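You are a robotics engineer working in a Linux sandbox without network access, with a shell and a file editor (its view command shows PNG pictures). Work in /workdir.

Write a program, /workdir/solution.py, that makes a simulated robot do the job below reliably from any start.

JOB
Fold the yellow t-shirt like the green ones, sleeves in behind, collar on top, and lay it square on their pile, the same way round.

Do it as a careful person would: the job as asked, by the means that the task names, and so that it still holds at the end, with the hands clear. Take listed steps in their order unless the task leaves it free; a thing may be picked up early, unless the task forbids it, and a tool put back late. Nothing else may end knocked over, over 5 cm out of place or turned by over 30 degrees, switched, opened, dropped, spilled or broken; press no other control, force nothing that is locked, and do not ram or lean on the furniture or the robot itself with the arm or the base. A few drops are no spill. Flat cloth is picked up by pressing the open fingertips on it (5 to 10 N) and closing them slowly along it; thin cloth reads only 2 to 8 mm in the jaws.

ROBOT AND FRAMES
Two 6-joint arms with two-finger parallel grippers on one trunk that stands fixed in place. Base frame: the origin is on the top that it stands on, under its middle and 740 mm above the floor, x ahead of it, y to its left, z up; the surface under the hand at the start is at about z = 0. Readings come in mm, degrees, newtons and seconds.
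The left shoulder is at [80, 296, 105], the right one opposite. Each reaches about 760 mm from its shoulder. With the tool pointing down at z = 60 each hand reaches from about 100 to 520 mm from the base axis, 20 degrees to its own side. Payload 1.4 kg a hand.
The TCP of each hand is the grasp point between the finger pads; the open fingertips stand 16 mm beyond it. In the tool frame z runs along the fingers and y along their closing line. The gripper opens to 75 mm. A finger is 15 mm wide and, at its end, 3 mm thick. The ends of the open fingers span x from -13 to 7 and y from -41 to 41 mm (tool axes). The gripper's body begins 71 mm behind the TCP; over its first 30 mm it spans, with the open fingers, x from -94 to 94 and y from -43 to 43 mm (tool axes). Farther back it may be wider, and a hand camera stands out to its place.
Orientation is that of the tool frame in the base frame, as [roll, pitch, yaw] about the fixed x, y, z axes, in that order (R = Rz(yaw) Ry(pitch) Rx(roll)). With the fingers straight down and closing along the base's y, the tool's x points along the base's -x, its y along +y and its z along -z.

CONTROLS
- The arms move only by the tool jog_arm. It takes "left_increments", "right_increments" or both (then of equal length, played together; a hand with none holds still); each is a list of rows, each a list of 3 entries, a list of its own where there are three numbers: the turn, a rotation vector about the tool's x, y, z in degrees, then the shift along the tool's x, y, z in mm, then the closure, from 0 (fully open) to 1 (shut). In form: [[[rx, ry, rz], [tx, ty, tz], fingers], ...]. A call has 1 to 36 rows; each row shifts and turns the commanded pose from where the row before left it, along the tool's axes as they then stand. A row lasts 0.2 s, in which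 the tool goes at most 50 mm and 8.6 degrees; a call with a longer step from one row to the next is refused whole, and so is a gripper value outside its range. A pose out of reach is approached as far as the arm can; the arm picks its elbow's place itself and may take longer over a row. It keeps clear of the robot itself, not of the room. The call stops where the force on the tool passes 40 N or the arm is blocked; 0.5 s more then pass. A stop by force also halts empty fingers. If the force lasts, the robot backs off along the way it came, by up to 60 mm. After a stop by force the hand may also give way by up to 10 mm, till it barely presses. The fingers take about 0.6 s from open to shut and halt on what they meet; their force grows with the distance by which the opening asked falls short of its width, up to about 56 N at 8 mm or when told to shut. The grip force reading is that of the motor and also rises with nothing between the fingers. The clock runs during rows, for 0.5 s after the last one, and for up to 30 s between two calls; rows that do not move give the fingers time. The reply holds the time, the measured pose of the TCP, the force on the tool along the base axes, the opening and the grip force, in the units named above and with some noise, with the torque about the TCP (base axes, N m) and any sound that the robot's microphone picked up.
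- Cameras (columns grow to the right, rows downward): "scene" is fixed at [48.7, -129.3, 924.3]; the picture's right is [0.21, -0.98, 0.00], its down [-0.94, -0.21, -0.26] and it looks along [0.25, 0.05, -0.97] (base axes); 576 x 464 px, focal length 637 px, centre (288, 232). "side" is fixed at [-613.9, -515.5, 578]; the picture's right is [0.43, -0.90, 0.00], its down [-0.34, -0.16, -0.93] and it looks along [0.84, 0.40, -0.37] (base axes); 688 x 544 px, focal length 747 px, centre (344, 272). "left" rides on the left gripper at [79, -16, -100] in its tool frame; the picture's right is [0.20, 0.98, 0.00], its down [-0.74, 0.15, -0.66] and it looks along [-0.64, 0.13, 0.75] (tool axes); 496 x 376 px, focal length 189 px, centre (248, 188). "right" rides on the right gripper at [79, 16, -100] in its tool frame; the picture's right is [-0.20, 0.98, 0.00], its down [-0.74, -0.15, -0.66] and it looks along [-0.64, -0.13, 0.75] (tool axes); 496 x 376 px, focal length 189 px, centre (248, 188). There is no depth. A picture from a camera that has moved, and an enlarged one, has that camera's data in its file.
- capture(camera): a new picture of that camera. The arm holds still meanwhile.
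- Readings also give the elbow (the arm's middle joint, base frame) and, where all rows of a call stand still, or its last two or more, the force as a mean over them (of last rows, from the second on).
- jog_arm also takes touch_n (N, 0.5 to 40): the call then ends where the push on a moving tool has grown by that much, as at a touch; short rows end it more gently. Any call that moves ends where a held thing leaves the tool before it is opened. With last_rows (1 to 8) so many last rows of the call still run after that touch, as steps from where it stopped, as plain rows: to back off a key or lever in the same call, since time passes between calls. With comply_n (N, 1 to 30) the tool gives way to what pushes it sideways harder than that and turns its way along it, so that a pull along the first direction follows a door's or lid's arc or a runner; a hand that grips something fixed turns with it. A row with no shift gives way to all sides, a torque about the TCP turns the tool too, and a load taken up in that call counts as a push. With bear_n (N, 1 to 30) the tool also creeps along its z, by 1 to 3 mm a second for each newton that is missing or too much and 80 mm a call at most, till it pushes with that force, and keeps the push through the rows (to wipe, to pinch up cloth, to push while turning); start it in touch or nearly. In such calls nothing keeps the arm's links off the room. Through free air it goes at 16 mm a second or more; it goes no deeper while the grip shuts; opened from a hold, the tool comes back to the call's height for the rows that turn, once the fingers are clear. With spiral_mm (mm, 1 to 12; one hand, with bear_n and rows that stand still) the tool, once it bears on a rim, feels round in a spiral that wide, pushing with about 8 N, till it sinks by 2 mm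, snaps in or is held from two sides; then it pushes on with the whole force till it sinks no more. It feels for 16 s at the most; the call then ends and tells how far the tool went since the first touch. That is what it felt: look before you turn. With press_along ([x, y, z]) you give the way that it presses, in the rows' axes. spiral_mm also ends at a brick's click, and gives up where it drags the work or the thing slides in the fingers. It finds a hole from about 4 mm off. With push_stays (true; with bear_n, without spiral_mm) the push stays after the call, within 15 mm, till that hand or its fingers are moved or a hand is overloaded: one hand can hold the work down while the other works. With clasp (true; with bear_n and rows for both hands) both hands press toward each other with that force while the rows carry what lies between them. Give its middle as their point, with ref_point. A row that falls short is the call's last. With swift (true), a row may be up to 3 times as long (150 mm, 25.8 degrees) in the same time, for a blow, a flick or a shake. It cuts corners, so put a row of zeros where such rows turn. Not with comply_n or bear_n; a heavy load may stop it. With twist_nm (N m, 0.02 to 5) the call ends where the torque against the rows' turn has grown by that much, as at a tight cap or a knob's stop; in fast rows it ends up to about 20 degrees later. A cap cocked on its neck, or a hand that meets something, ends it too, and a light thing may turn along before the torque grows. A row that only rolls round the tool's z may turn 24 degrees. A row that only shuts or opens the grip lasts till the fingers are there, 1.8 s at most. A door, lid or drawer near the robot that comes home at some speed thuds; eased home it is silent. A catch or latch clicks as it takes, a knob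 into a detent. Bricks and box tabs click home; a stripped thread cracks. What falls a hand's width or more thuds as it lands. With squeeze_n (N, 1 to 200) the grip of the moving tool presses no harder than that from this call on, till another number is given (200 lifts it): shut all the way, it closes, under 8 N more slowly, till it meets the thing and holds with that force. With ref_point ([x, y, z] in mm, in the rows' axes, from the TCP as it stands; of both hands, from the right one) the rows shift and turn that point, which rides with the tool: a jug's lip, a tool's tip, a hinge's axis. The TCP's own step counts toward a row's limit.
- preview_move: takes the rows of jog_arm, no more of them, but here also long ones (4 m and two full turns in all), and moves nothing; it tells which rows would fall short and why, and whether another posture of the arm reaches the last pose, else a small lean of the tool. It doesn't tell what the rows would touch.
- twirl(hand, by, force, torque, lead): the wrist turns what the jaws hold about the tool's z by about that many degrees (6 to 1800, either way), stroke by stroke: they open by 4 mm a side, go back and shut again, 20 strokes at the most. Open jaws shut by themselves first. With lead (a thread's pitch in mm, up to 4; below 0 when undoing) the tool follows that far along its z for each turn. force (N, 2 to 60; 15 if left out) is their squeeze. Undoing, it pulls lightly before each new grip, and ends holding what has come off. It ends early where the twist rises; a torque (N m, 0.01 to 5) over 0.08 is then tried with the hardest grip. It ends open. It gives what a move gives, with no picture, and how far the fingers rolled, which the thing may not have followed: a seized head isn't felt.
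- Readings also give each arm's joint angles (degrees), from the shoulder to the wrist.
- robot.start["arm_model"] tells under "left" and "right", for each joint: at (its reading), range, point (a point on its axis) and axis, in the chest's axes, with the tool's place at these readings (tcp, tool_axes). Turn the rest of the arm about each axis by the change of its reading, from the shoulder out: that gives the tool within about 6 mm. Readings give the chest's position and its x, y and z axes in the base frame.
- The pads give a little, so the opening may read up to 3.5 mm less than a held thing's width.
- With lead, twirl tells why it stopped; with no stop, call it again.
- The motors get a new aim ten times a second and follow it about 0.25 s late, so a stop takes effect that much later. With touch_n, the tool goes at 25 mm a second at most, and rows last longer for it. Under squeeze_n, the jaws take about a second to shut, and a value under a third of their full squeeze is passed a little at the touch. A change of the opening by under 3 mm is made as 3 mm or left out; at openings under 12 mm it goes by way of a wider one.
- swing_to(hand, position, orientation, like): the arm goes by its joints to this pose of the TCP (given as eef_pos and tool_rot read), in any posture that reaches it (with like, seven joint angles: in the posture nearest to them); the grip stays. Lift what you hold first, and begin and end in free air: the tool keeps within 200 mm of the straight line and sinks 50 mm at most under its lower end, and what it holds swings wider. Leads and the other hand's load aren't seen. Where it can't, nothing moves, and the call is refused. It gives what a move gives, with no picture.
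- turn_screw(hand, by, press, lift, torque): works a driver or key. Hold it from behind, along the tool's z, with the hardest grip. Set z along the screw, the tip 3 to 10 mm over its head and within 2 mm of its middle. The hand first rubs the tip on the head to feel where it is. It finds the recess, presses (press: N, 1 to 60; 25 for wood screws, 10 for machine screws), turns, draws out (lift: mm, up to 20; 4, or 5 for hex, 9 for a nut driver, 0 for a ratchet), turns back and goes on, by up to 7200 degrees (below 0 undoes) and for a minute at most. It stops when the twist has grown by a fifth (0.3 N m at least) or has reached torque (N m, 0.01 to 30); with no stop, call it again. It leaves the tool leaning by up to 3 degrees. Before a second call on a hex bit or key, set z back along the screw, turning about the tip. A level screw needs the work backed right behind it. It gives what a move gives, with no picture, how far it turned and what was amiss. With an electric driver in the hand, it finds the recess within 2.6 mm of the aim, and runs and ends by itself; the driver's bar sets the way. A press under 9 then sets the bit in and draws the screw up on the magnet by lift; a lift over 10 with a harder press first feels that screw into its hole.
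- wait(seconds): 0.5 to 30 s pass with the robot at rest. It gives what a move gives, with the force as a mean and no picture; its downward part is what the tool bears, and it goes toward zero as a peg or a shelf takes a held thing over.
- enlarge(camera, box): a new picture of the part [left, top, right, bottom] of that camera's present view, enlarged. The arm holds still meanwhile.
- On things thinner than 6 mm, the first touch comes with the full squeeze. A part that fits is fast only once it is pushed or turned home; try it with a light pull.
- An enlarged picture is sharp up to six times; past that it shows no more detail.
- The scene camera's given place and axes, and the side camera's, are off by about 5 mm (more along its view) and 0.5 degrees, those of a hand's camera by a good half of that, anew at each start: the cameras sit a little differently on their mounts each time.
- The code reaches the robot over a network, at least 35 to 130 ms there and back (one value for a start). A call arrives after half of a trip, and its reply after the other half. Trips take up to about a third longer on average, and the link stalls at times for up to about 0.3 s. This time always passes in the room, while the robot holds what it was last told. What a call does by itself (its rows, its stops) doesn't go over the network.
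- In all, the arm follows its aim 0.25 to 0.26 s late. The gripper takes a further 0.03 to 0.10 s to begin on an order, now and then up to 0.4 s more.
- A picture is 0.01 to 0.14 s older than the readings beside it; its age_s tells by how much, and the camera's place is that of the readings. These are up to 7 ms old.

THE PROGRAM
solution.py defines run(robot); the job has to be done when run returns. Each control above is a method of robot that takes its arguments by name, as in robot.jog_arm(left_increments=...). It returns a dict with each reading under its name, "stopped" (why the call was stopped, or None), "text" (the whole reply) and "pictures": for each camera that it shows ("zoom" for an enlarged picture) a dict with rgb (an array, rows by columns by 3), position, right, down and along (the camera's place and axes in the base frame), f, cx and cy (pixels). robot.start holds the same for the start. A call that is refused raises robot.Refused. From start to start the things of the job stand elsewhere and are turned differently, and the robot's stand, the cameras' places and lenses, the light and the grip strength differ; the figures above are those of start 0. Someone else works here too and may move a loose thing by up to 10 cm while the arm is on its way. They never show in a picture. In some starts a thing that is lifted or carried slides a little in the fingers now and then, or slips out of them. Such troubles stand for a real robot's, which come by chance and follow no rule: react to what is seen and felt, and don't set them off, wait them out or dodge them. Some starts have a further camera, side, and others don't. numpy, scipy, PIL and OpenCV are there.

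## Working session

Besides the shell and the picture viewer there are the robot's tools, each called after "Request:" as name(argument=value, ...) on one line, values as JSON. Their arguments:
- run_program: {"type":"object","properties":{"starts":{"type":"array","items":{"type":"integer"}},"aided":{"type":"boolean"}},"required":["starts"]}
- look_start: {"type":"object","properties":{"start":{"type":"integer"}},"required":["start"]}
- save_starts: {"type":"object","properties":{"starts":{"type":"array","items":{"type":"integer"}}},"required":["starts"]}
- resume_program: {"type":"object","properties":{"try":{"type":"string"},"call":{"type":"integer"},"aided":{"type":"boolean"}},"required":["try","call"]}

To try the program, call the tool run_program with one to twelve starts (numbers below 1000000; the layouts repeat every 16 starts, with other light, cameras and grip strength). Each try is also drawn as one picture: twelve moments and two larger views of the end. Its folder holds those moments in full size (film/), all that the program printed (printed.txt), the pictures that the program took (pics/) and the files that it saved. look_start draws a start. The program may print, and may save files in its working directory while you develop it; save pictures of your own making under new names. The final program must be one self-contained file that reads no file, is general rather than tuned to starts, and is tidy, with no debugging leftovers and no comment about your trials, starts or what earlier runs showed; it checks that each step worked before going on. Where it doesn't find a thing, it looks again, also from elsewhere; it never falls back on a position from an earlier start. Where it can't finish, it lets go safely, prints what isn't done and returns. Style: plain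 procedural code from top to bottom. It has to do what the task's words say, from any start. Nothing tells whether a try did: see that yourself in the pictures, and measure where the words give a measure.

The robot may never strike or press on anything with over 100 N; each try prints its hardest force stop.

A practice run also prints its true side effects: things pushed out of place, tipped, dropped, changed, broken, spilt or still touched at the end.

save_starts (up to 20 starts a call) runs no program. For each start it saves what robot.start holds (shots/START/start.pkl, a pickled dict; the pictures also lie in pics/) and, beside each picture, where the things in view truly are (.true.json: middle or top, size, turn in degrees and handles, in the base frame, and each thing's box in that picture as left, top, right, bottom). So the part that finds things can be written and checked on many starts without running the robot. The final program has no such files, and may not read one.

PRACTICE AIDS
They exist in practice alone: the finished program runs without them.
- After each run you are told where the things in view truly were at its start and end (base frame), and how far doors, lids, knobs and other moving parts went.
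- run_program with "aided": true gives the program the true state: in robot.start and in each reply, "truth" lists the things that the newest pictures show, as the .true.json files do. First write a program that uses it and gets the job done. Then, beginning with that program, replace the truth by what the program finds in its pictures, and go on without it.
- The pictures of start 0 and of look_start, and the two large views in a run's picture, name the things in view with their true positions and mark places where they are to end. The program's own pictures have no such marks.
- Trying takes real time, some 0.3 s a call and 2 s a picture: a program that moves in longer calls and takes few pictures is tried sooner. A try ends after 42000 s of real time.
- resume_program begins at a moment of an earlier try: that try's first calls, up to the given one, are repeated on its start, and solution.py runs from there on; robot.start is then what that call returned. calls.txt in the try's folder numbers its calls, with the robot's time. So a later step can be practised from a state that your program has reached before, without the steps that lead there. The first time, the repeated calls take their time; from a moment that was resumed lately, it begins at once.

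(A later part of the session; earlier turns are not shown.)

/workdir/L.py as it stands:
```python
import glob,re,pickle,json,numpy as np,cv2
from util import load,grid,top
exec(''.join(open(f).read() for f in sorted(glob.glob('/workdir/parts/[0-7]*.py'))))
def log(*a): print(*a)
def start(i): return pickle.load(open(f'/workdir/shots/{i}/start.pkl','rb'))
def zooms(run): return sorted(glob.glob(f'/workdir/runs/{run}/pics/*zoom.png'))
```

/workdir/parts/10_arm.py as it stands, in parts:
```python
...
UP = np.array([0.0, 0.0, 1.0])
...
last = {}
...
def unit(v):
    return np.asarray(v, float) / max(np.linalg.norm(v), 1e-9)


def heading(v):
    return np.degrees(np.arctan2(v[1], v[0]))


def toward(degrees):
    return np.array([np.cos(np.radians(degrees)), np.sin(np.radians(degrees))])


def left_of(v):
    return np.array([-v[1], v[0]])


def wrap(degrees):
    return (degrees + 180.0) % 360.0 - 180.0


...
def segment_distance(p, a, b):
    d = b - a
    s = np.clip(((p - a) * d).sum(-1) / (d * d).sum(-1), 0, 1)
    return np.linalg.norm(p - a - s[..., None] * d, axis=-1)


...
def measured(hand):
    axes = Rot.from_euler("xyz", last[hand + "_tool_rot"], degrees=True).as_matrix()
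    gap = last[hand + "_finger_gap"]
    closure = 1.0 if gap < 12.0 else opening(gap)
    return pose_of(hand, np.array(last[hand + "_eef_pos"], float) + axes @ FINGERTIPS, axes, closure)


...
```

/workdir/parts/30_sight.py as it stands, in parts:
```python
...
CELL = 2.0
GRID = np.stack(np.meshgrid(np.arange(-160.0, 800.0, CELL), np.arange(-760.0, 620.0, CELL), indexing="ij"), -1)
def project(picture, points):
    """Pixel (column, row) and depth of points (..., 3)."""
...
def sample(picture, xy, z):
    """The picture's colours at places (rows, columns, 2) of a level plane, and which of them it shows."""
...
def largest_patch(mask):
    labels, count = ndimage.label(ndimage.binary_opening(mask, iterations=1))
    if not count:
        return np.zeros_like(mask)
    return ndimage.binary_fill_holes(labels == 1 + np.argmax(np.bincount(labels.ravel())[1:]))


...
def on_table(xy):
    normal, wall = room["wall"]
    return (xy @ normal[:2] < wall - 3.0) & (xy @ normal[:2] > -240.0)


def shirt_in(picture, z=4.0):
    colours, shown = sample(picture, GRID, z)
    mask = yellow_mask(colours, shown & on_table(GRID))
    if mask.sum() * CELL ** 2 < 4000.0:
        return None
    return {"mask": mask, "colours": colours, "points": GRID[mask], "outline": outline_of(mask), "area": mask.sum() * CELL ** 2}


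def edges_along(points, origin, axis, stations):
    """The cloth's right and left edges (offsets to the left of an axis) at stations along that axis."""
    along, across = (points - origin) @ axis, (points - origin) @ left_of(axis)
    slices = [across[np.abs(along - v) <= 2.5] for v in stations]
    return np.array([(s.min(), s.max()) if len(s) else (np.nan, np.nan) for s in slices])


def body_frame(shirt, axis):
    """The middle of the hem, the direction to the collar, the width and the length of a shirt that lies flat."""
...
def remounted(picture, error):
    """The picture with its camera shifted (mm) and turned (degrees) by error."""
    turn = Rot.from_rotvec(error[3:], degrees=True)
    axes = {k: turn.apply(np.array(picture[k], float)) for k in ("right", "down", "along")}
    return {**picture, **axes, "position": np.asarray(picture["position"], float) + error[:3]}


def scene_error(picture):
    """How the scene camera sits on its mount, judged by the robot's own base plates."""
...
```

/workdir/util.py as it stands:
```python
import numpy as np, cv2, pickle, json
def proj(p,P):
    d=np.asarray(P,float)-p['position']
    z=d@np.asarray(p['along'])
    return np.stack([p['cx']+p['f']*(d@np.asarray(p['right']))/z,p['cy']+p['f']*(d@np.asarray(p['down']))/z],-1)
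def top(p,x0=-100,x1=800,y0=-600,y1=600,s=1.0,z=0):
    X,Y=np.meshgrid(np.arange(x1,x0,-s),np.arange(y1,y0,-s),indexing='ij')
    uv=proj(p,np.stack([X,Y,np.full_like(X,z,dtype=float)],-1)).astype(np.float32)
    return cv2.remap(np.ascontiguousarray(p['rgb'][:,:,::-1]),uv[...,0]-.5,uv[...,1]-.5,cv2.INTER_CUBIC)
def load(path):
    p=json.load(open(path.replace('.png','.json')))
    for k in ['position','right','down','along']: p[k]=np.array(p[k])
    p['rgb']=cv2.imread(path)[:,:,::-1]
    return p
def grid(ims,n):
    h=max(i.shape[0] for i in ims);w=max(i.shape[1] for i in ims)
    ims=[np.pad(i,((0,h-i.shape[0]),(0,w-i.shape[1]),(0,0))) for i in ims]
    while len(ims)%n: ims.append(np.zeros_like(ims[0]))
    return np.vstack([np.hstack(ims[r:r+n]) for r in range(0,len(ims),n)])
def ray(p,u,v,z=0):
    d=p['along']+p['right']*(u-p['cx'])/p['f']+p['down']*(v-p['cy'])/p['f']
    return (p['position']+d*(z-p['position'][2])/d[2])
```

View /workdir/v/a.png

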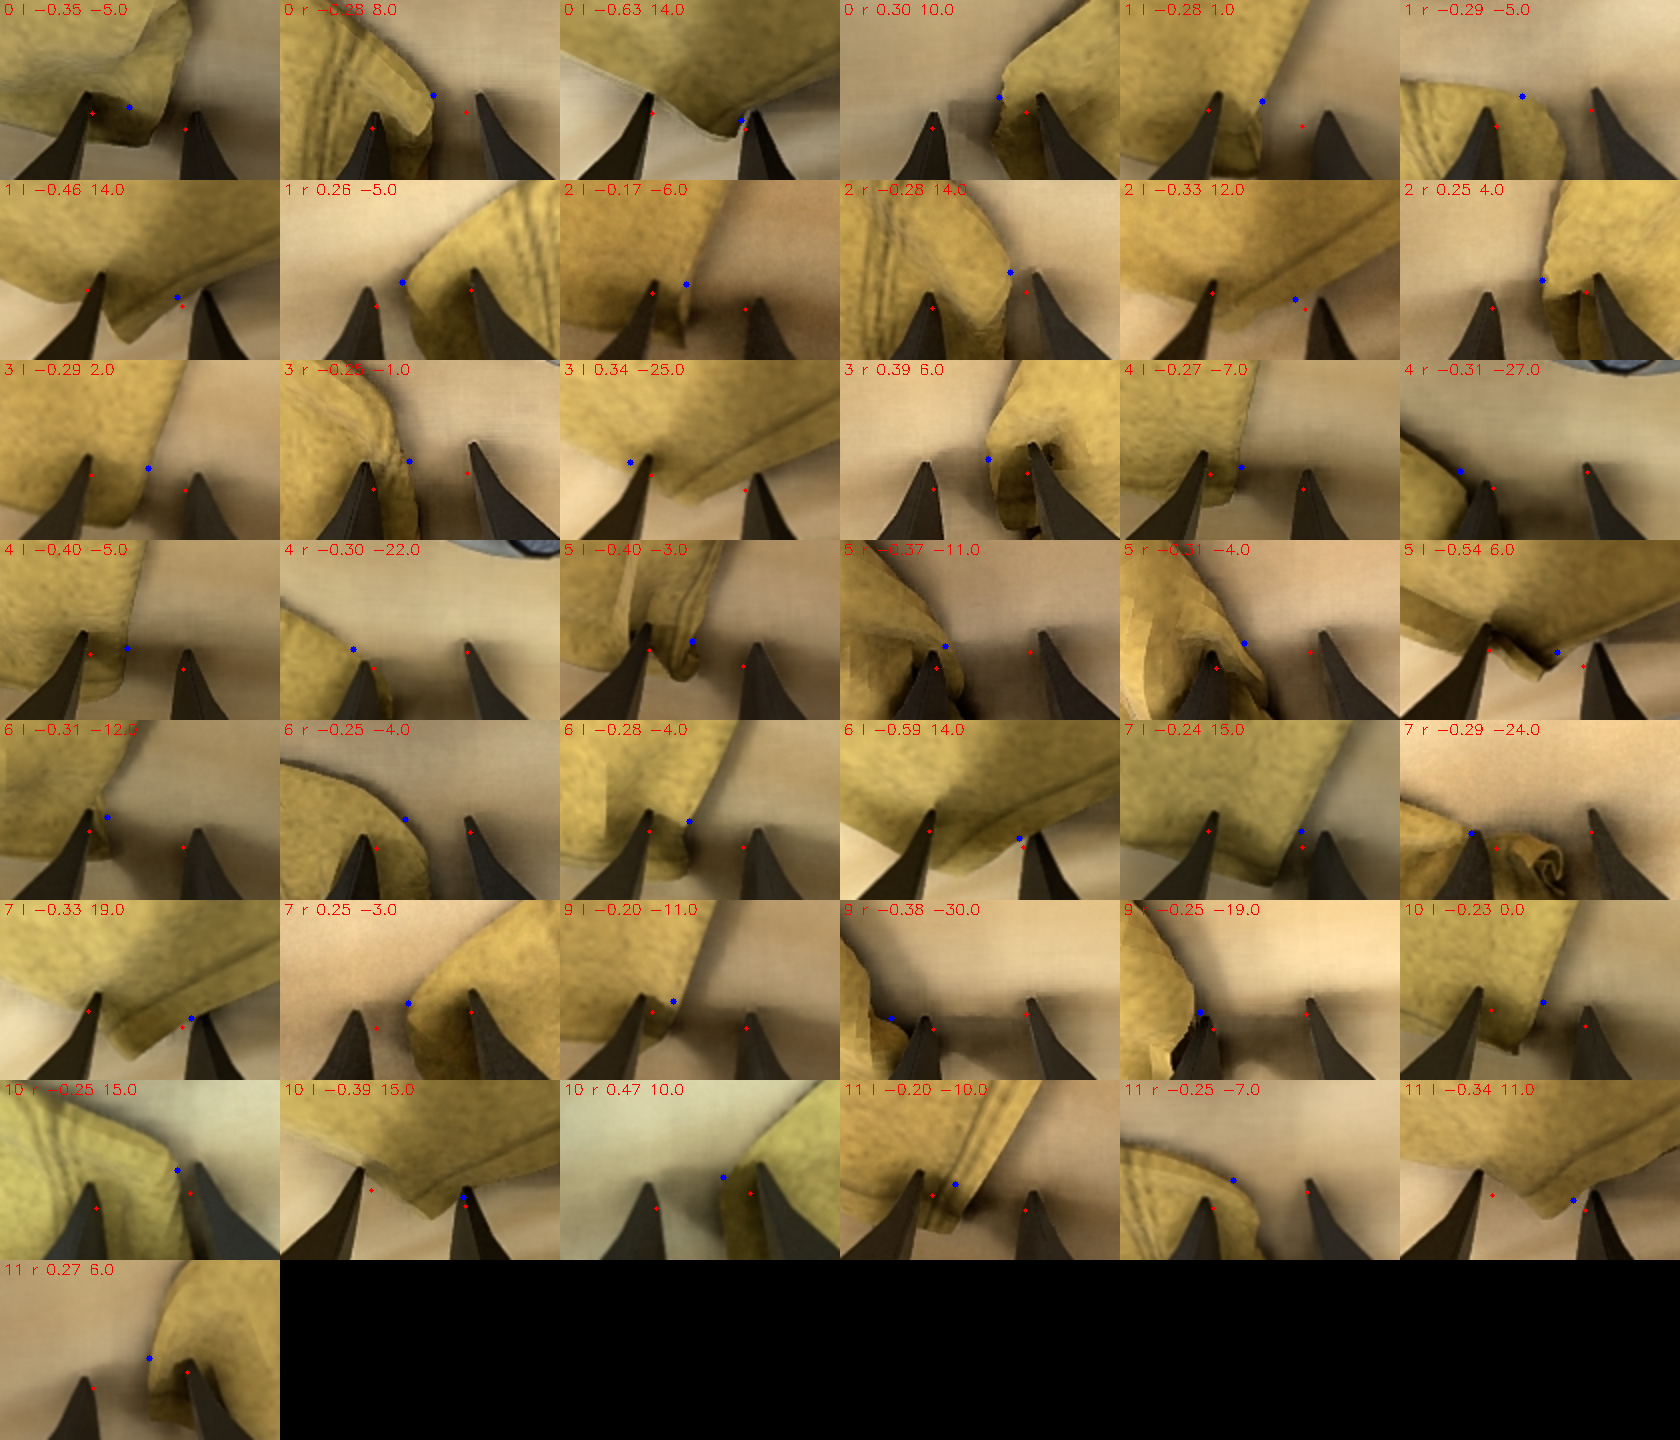

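View /workdir/v/b.png

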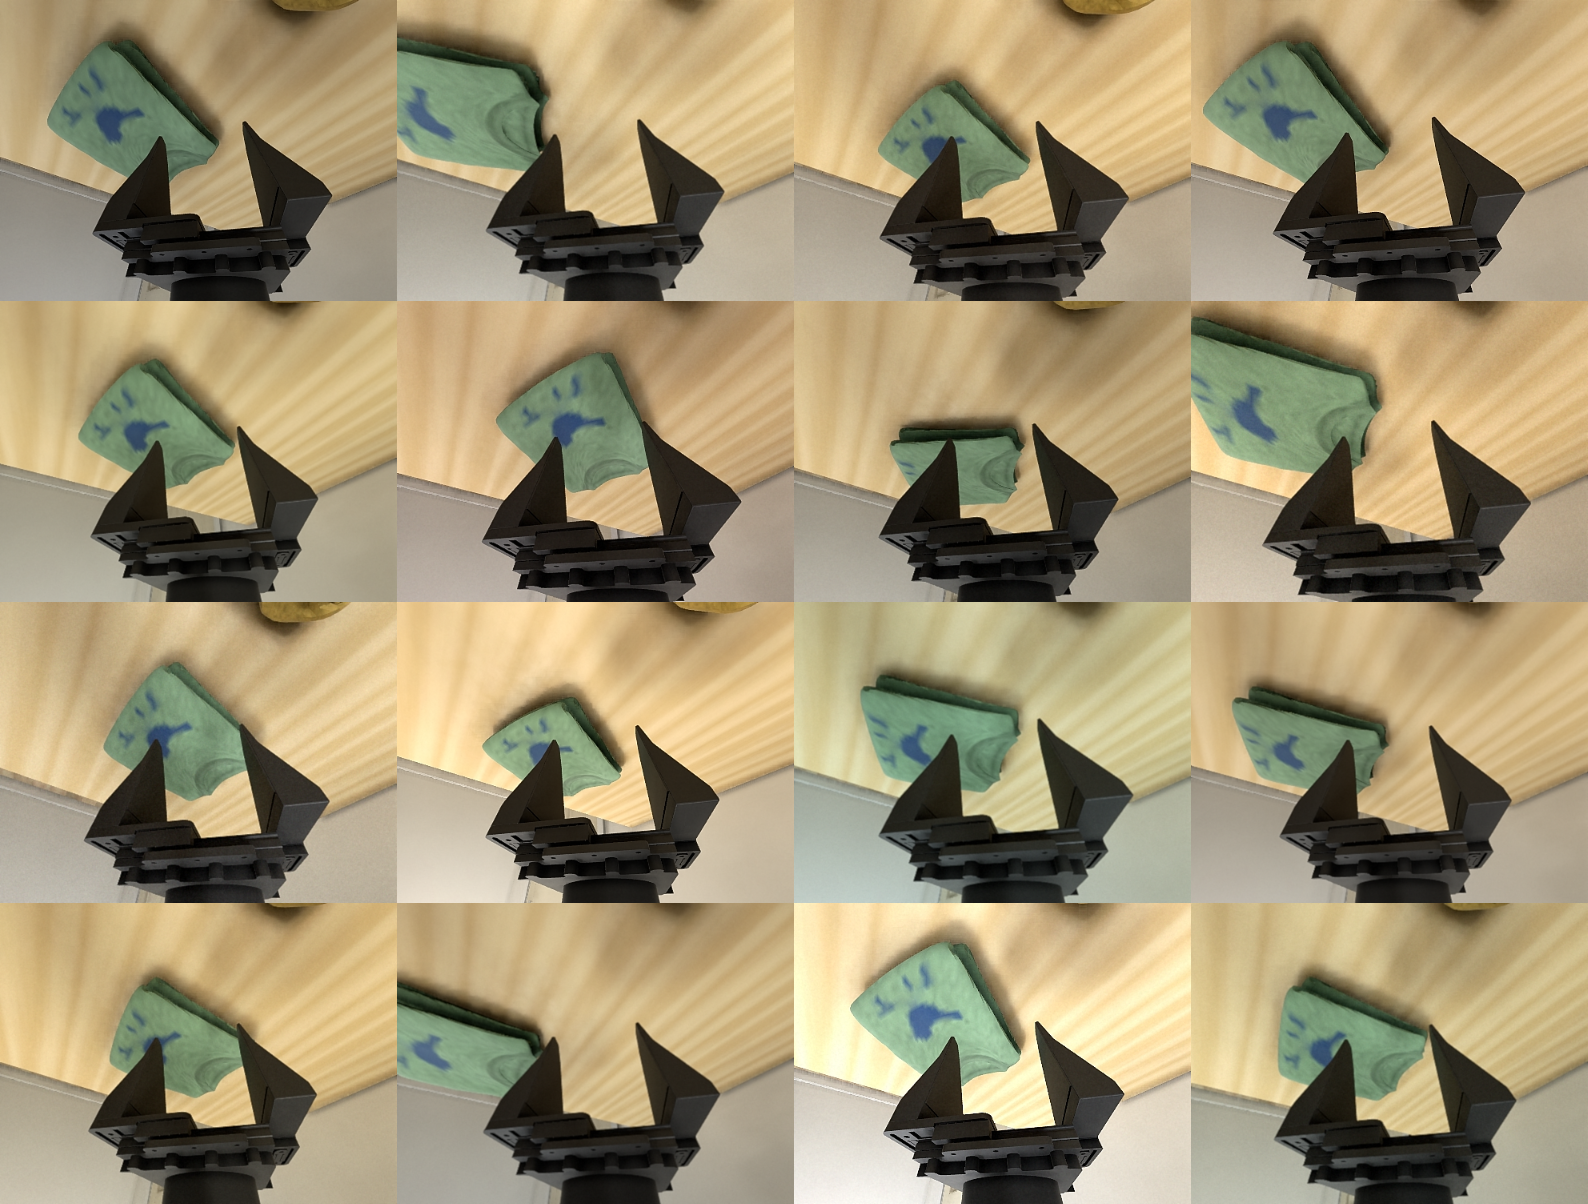

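```bash
cd /workdir && python - <<'E'
from L import *
ims=[]
for i in (0,3,5,14):
    p=start(i)['pictures']['right']
    g=[t for t in json.load(open(f'shots/{i}/pics/000_right.true.json'))['things'] if 'green' in t['name'] and t['centre'][2]>20][0]
    d=toward(g['yaw']+90); a=np.arange(160,-160,-0.8)
    xy=np.array(g['centre'][:2])+a[:,None,None]*d+a[None,:,None]*left_of(d)
    c,sh=sample(p,xy,40); im=c[:,:,::-1].astype(np.uint8).copy()
    cv2.rectangle(im,(int(200-94.5/.8),int(200-114.5/.8)),(int(200+94.5/.8),int(200+114.5/.8)),(0,0,255),1); ims.append(im)
for i in (8,5,12,6):
    f=f'runs/016_start{i}/pics/'; fs=sorted(glob.glob(f+'*scene.png'))
    p=load(fs[3]) if len(fs)>3 else start(i)['pictures']['scene']; p=remounted(p,scene_error(start(i)['pictures']['scene']))
    g=[t for t in json.load(open(f'shots/{i}/pics/000_right.true.json'))['things'] if 'green' in t['name'] and t['centre'][2]>20][0]
    d=toward(g['yaw']+90); xy=np.array(g['centre'][:2])+a[:,None,None]*d+a[None,:,None]*left_of(d)
    c,sh=sample(p,xy,38); im=c[:,:,::-1].astype(np.uint8).copy()
    cv2.rectangle(im,(int(200-94.5/.8),int(200-114.5/.8)),(int(200+94.5/.8),int(200+114.5/.8)),(0,0,255),1); ims.append(im)
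cv2.imwrite('v/a.png',grid(ims,4))
E
```

```text
(no output)
```

View /workdir/v/a.png

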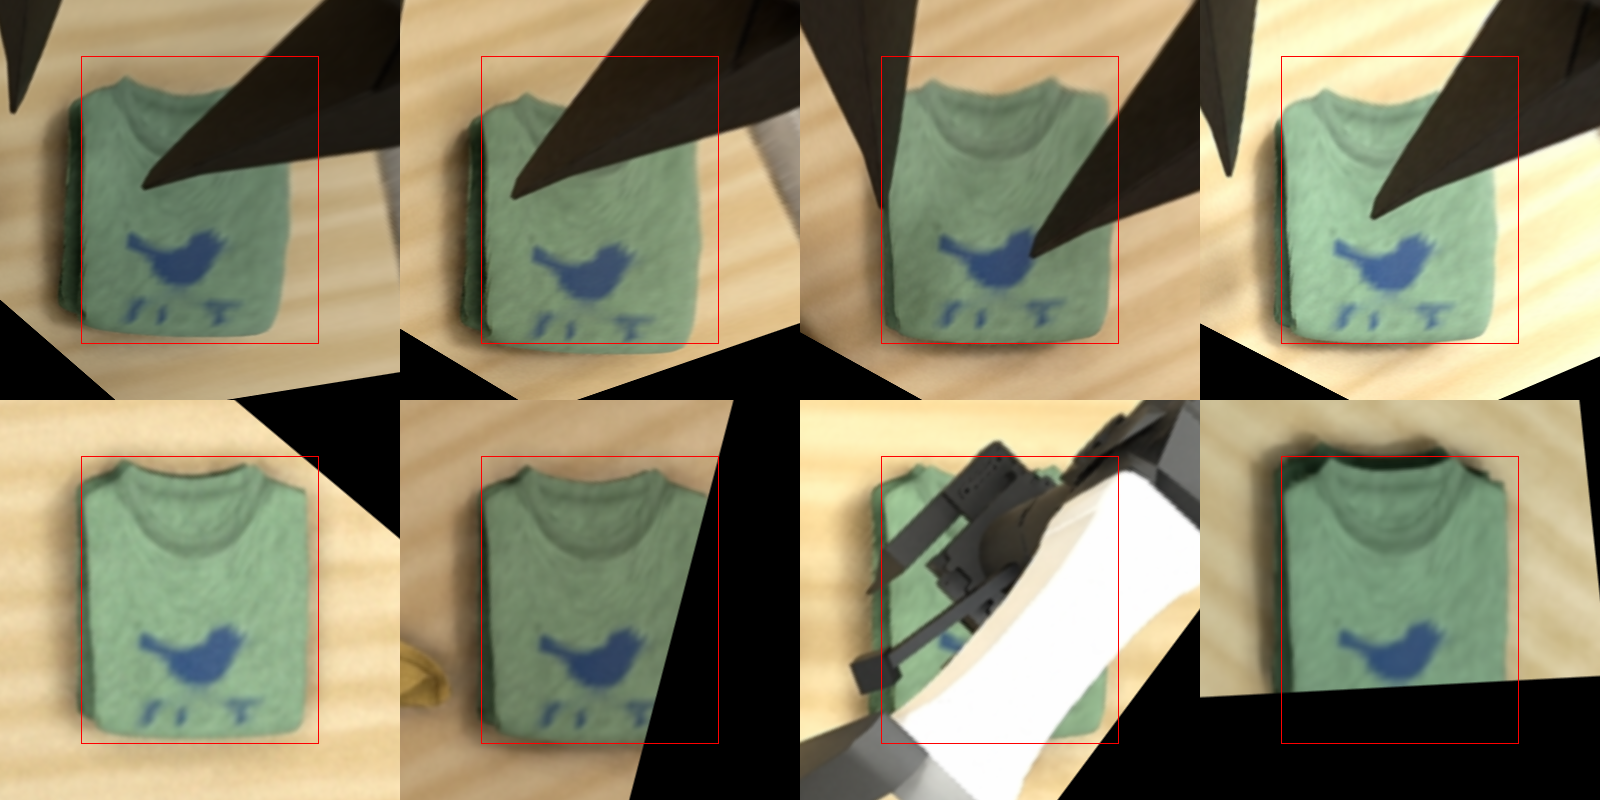

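```bash
cd /workdir && cat > parts/40_pile.py <<'E'


# ---------------------------------------------------------------- the pile
# A folded shirt is known by its middle and the direction to its collar.

PILE_TOP = 40.0
FOLDED = np.array([224.0, 184.0])
HALF_TOP = np.array([[-110.0, 0.0], [-109.0, 76.0], [-99.0, 86.0], [88.0, 89.0], [98.0, 63.0], [110.0, 50.0], [100.0, 24.0], [98.0, 0.0]])


def rays_to_plane(picture, pixels, z):
    """Where pixels (n, 2) lie on a level plane."""
    slopes = (pixels - [picture["cx"], picture["cy"]]) / picture["f"]
    rays = slopes @ np.array([picture["right"], picture["down"]], float) + picture["along"]
    position = np.asarray(picture["position"], float)
    return position[:2] + rays[:, :2] * ((z - position[2]) / np.minimum(rays[:, 2:], -1e-3))


def green_top(picture):
    """The upper face of the pile: places that it covers, places of its print, and pixels of its free edge."""
    colours, shown = sample(picture, GRID, PILE_TOP)
    light = colours.sum(-1)
    r, g, b = np.moveaxis(np.log(colours + 4.0), -1, 0)
    lit = shown & on_table(GRID) & (light > 0.3 * np.percentile(light[shown], 70))
    green = largest_patch(lit & (g - r > 0.1) & (g - b > 0.06))
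    if green.sum() * CELL ** 2 < 5000.0:
        return None
    blue = lit & (b - g > 0.15) & ndimage.binary_dilation(green, iterations=8)
    top = largest_patch(green & (light > 0.72 * np.median(light[green])) | ndimage.binary_dilation(blue, iterations=2))
    hidden = ~shown | ndimage.binary_opening(~lit & (g - r < 0.1), iterations=3)
    free = top & ~ndimage.binary_erosion(top) & ~ndimage.binary_dilation(hidden, iterations=4)
    if blue.sum() < 30 or free.sum() < 60:
        return None
    return GRID[top], GRID[blue], project(picture, np.column_stack([GRID[free], np.full(free.sum(), PILE_TOP)]))[0][::2]


def off_outline(points, middle, axis):
    """How far points lie from the outline of a folded shirt."""
    local = np.stack([(points - middle) @ axis, np.abs((points - middle) @ left_of(axis))], 1)
    return segment_distance(local[:, None], HALF_TOP[:-1], HALF_TOP[1:]).min(1)


def pile_in(picture, tips):
    """The pile in a hand's picture, as the fingertips will find it, and the picture with the hand's droop put right."""
    top = green_top(picture)
    if top is None:
        return None
    covered, printed, edge = top

    def drooped(x):
        turn = np.array([x[3], x[4], 0.0])
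        lever = np.asarray(picture["position"], float) - tips
        return remounted(picture, np.concatenate([Rot.from_rotvec(turn, degrees=True).apply(lever) - lever + x[5] * UP, turn]))

    def misfit(x):
        off = off_outline(rays_to_plane(drooped(x), edge, PILE_TOP), x[:2], toward(x[2]))
        return np.concatenate([off / 4.0, x[3:] / [3.0, 3.0, 10.0]])

    middle = covered.mean(0)
    guess = heading(middle - printed.mean(0))
    fits = [optimize.least_squares(misfit, [*middle, guess + turn, 0.0, 0.0, 0.0], loss="soft_l1", f_scale=0.7, max_nfev=25)
            for turn in (-40.0, 0.0, 40.0)]
    x = min(fits, key=lambda fit: fit.cost).x
    return {"middle": x[:2], "axis": toward(x[2]), "whole": len(covered) * CELL ** 2 / 36000.0,
            "misfit": 4.0 * np.percentile(misfit(x)[:-3], 80), "picture": drooped(x), "x": x}
E
cat > /tmp/e.py <<'E'
from L import *
import time
ims=[]
for i in range(16):
    st=start(i); p=st['pictures']['right']; last.update(st)
    g=[t for t in json.load(open(f'shots/{i}/pics/000_right.true.json'))['things'] if 'green' in t['name'] and t['centre'][2]>20][0]
    t0=time.time(); r=pile_in(p,measured('right')[:3])
    if r is None: print(i,None); continue
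    print(i,(r['middle']-g['centre'][:2]).round(),round(wrap(heading(r['axis'])-g['yaw']-90),1),r['x'][3:].round(1),round(r['whole'],2),round(r['misfit'],1),round(time.time()-t0,2))
    d=r['axis']; a=np.arange(160,-160,-1.2); xy=r['middle']+a[:,None,None]*d+a[None,:,None]*left_of(d)
    im=sample(r['picture'],xy,40)[0][:,:,::-1].astype(np.uint8).copy()
    for s in (1,-1): cv2.polylines(im,[((160-HALF_TOP*[1,s])[:,::-1]/1.2).astype(np.int32)],False,(0,0,255))
    for q in rays_to_plane(r['picture'],green_top(p)[2],40)-r['middle']: cv2.circle(im,(int((160-q@left_of(d))/1.2),int((160-q@d)/1.2)),1,(255,0,255),-1)
    ims.append(im)
cv2.imwrite('v/a.png',grid(ims,6))
E
python - < /tmp/e.py
```

```text
0 [5. 2.] -2.6 [ 0.8 -3.9 11.6] 0.71 1.8 0.14
1 [ 0. -8.] 3.3 [-1.7  3.7 22.2] 0.72 2.5 0.13
2 [ 0. -8.] -3.9 [-0.5 -1.9  8. ] 0.71 2.8 0.11
3 [-4. -5.] -2.2 [ 0.8 -4.4  9.5] 0.73 1.8 0.11
4 [12. -2.] 1.2 [ 1.5 -7.2  9.4] 0.7 2.5 0.12
5 [2. 1.] 1.0 [ 2.1 -2.7  4.6] 0.84 2.3 0.12
6 None
7 [-7. -8.] 1.3 [-0.7  3.3  7. ] 0.83 7.2 0.13
8 [ 5. -4.] -3.2 [ 2.9  4.1 13. ] 0.92 1.8 0.13
9 [ -0. -16.] -4.4 [-1.3 -7.4  3.1] 0.57 4.3 0.13
10 [-1. -3.] 0.8 [-0.6  1.  11.5] 0.76 2.3 0.11
11 [13. -6.] 3.2 [-1.2 -0.8 15.5] 0.63 2.1 0.14
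12 [ 6. -8.] 0.1 [-0.4  0.5 24.6] 0.7 1.8 0.12
13 [ 18. -18.] 6.4 [ 1.3  1.7 33.9] 0.77 2.3 0.13
14 [ 7. -1.] 0.3 [-1.7 -8.3 -1.5] 0.73 1.6 0.13
15 [  5. -11.] 2.1 [ 3.2  1.9 16.9] 0.83 2.0 0.13
```

View /workdir/v/a.png

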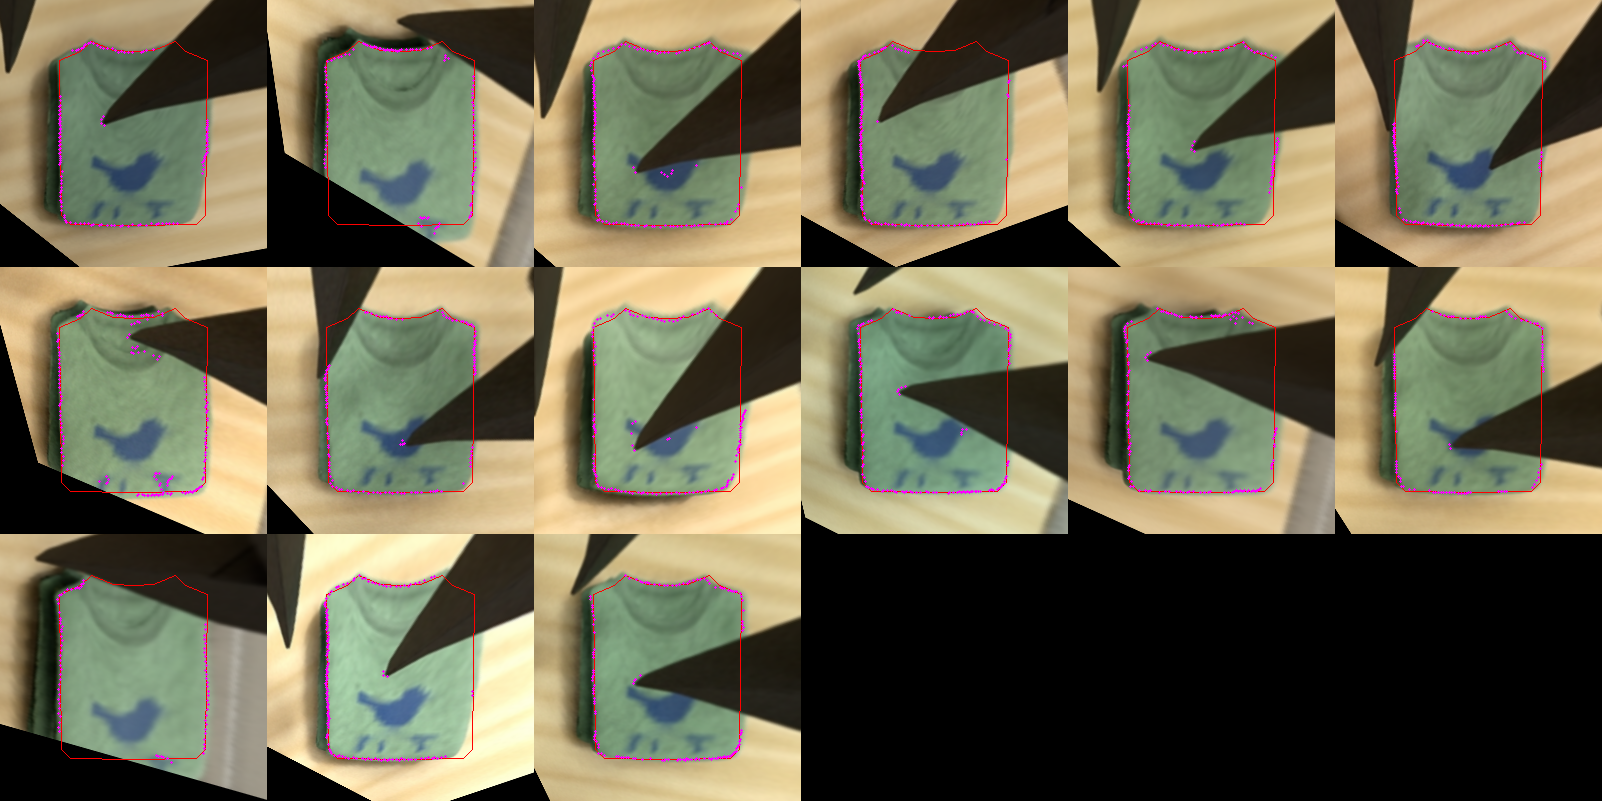

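```bash
cd /workdir && grep -h -E "STOP|ARMS|REACH|ANCHOR" runs/016_start*/log.txt | cut -c1-230 | sort | uniq | head -30; grep -E "half|STOP|ARMS" runs/016_start11/log.txt | cut -c1-200; cat > /tmp/e.py <<'E'
from L import *
N=np.array([.7,.714]);TT=np.array([.714,-.7])
for i in range(12):
    e=scene_error(start(i)['pictures']['scene']); z=zooms(f'016_start{i}')
    T=[np.array(eval(t)[0]) for t in re.findall(r'truth (.*)',open(f'runs/016_start{i}/log.txt').read())]
    s=shirt_in(remounted(load(z[0]),e)); o=s['outline']; far=o[np.argmax(np.linalg.norm(o-[250,-275],axis=1))]
    out=[i,'far',(far-T[0][3,:2]).round(),'|']
    s=shirt_in(remounted(load(z[1]),e)); o=s['outline']
    a,b=[o[np.argmax(o@(N+k*TT))] for k in (-0.8,0.8)]; tr=sorted(T[1][:2,:2],key=lambda p:p@TT)
    ax=-left_of(unit(b-a)); ends=edges_along(s['points'],(a+b)/2,-left_of(ax),np.arange(-110,111,10))[:,0]; w=np.diff(edges_along(s['points'],(a+b)/2,ax,[40,80,120,160]))[:,0]
    out+=[(a-tr[0]).round(),(b-tr[1]).round(),round(np.linalg.norm(a-b)),round(heading(-ax)),np.round([np.nanmin(ends),np.nanmax(ends)]),w.round(),round(s['area']/1e3),'|']
    if len(z)>2:
        s=shirt_in(remounted(load(z[2]),e)); b=body_frame(s,-N); w=np.diff(edges_along(s['points'],b['hem'],b['axis'],[20,100,180,260,320,370]))[:,0]
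        out+=[round(b['hem']@TT),round(b['hem']@N),round(heading(-b['axis'])),round(b['width']),round(b['length']),w.round(),round(s['area']/1e3)]
    print(*out)
E
python - < /tmp/e.py
```

```text
ARMS -11.0
REACH left -4.4 [132. -19.  26. -19.  16. -41.   1.]
REACH left -5.7 [121. -29.  78.   7.  16. -41.   1.]
REACH right -3.3 [101.  37.   2.  -6.   2.  25.   1.]
REACH right -3.4 [102.  42.  -6.  -3.   4.  21.   1.]
REACH right -9.8 [100.  46. -11.   3.   2.  23.   1.]
STOP None ["row 2 (row 2: the arm would meet the robot's body; short by 10.0 mm and 13.0 degrees)"] [([118.0, -28.0, 69.0], [1.6, -6.1, 3.1]), ([213.0, -123.0, 67.0], [-2.3, -0.7, -3.2])]
STOP None ['row 1 (row 1: the arm would meet the other arm; short by 85.0 mm and 11.0 degrees)'] [([264.0, -25.0, 77.0], [-1.9, -1.5, -0.8])]
STOP None ['row 3 (row 3: the arm would meet the other arm; short by 50.0 mm and 10.0 degrees)'] [([264.0, -25.0, 77.0], [-6.3, -6.3, -3.0])]
STOP stopped in row 13 (right hand): the force on the tool passed its limit at 56 N (the readings are from after the stop); the commanded pose is now the measured one [] [([357.0, 258.0, 18.0], [4.5, 0.1, -3.0]), ([534.0, 66.0, 13
STOP stopped in row 2 (left hand): the held thing left the tool; the commanded pose is now the measured one [] [([551.0, 64.0, 13.0], [-0.5, 0.0, 2.3]), ([314.0, -196.0, 3.0], [-0.4, -0.3, 0.5])]
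STOP stopped in row 4 (left hand): the held thing left the tool; the commanded pose is now the measured one [] [([224.0, 45.0, 68.0], [0.5, -0.2, -0.5]), ([343.0, -65.0, 74.0], [-0.3, -0.1, 0.5])]
STOP stopped in row 5 (left hand): the held thing left the tool; the commanded pose is now the measured one [] [([268.0, 51.0, 9.0], [-0.2, 1.1, 3.3]), ([370.0, -53.0, 9.0], [0.3, 0.4, 2.2])]
STOP stopped in row 6 (left hand): the held thing left the tool; the commanded pose is now the measured one [] [([377.0, 33.0, 4.0], [0.3, 0.0, 1.8])]
STOP stopped in row 6 (left hand): the held thing left the tool; the commanded pose is now the measured one [] [([410.0, 232.0, 4.0], [1.6, 0.9, 1.8]), ([506.0, 142.0, 16.0], [-0.5, -0.8, 0.5])]
half 100.7 l [132. -28.  24.] e[-1. -9. -2.] fz -0.3 gap 3.1/40.8 r [ 229. -115.   31.] e[ 2. -4.  5.] fz 3.7 gap 4.3/50.9
STOP None ["row 2 (row 2: the arm would meet the robot's body; short by 10.0 mm and 13.0 degrees)"] [([118.0, -28.0, 69.0], [1.6, -6.1, 3.1]), ([213.0, -123.0, 67.0], [-2.3, -0.7, -3.2])]
ARMS -11.0
STOP None ['row 3 (row 3: the arm would meet the other arm; short by 50.0 mm and 10.0 degrees)'] [([264.0, -25.0, 77.0], [-6.3, -6.3, -3.0])]
STOP None ['row 1 (row 1: the arm would meet the other arm; short by 85.0 mm and 11.0 degrees)'] [([264.0, -25.0, 77.0], [-1.9, -1.5, -0.8])]
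0 far [11.  8.] | [0. 8.] [ 6. 13.] 289 42 [-4.  7.] [306. 312. 314. 317.] 115 | 206 462 43 312 424 [300. 304. 314. 355. 348. 331.] 130
1 far [-8.  7.] | [ 6. -1.] [-4.  3.] 305 44 [-7. -1.] [307. 308. 313. 314.] 107 | 207 440 43 313 417 [303. 310. 313. 378. 351. 311.] 131
2 far [5. 1.] | [3. 1.] [-2.  2.] 297 44 [-9.  0.] [304. 313. 317. 318.] 109 | 215 447 43 316 419 [300. 313. 316. 368. 359. 313.] 132
3 far [13.  2.] | [ 4. -1.] [-3.  0.] 305 41 [-10.  -1.] [308. 311. 313. 313.] 110 | 213 451 41 318 428 [315. 316. 315. 352. 352. 312.] 133
4 far [12.  3.] | [ 2. -2.] [10.  8.] 292 42 [-9. -1.] [313. 316. 316. 316.] 105 | 214 463 46 317 434 [311. 313. 315. 338. 351. 327.] 133
5 far [16.  1.] | [ 3. -1.] [-1. 11.] 301 49 [-14.  -4.] [310. 305. 315. 318.] 101 | 212 447 44 315 422 [294. 308. 317. 357. 352. 317.] 131
6 far [ 3. 31.] | [ 7. -2.] [ 3. -2.] 299 41 [-12.  -2.] [306. 305. 312. 313.] 112 | 211 456 44 317 422 [307. 314. 317. 347. 378. 344.] 134
7 far [7. 4.] | [2. 4.] [-1.  1.] 289 41 [-4.  4.] [308. 314. 314. 317.] 108 | 193 447 45 319 420 [308. 317. 318. 393. 393. 317.] 135
8 far [21. 48.] | [109.  -4.] [ 187. -196.] 358 20 [-23.   4.] [413. 381. 301. 181.] 62 |
9 far [12.  4.] | [0. 0.] [4. 3.] 290 45 [-8.  2.] [304. 308. 311. 314.] 111 | 205 456 44 306 426 [301. 306. 305. 317. 354. 298.] 127
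10 far [11.  5.] | [2. 2.] [-2.  4.] 306 43 [-8. -1.] [311. 308. 317. 318.] 114 | 211 453 42 322 433 [320. 320. 320. 378. 375. 357.] 139
11 far [12.  4.] | [-4. 11.] [5. 6.] 297 33 [-5.  4.] [305. 307. 311. 311.] 94 | 206 452 40 317 422 [308. 317. 310. 361. 375. 314.] 132
```

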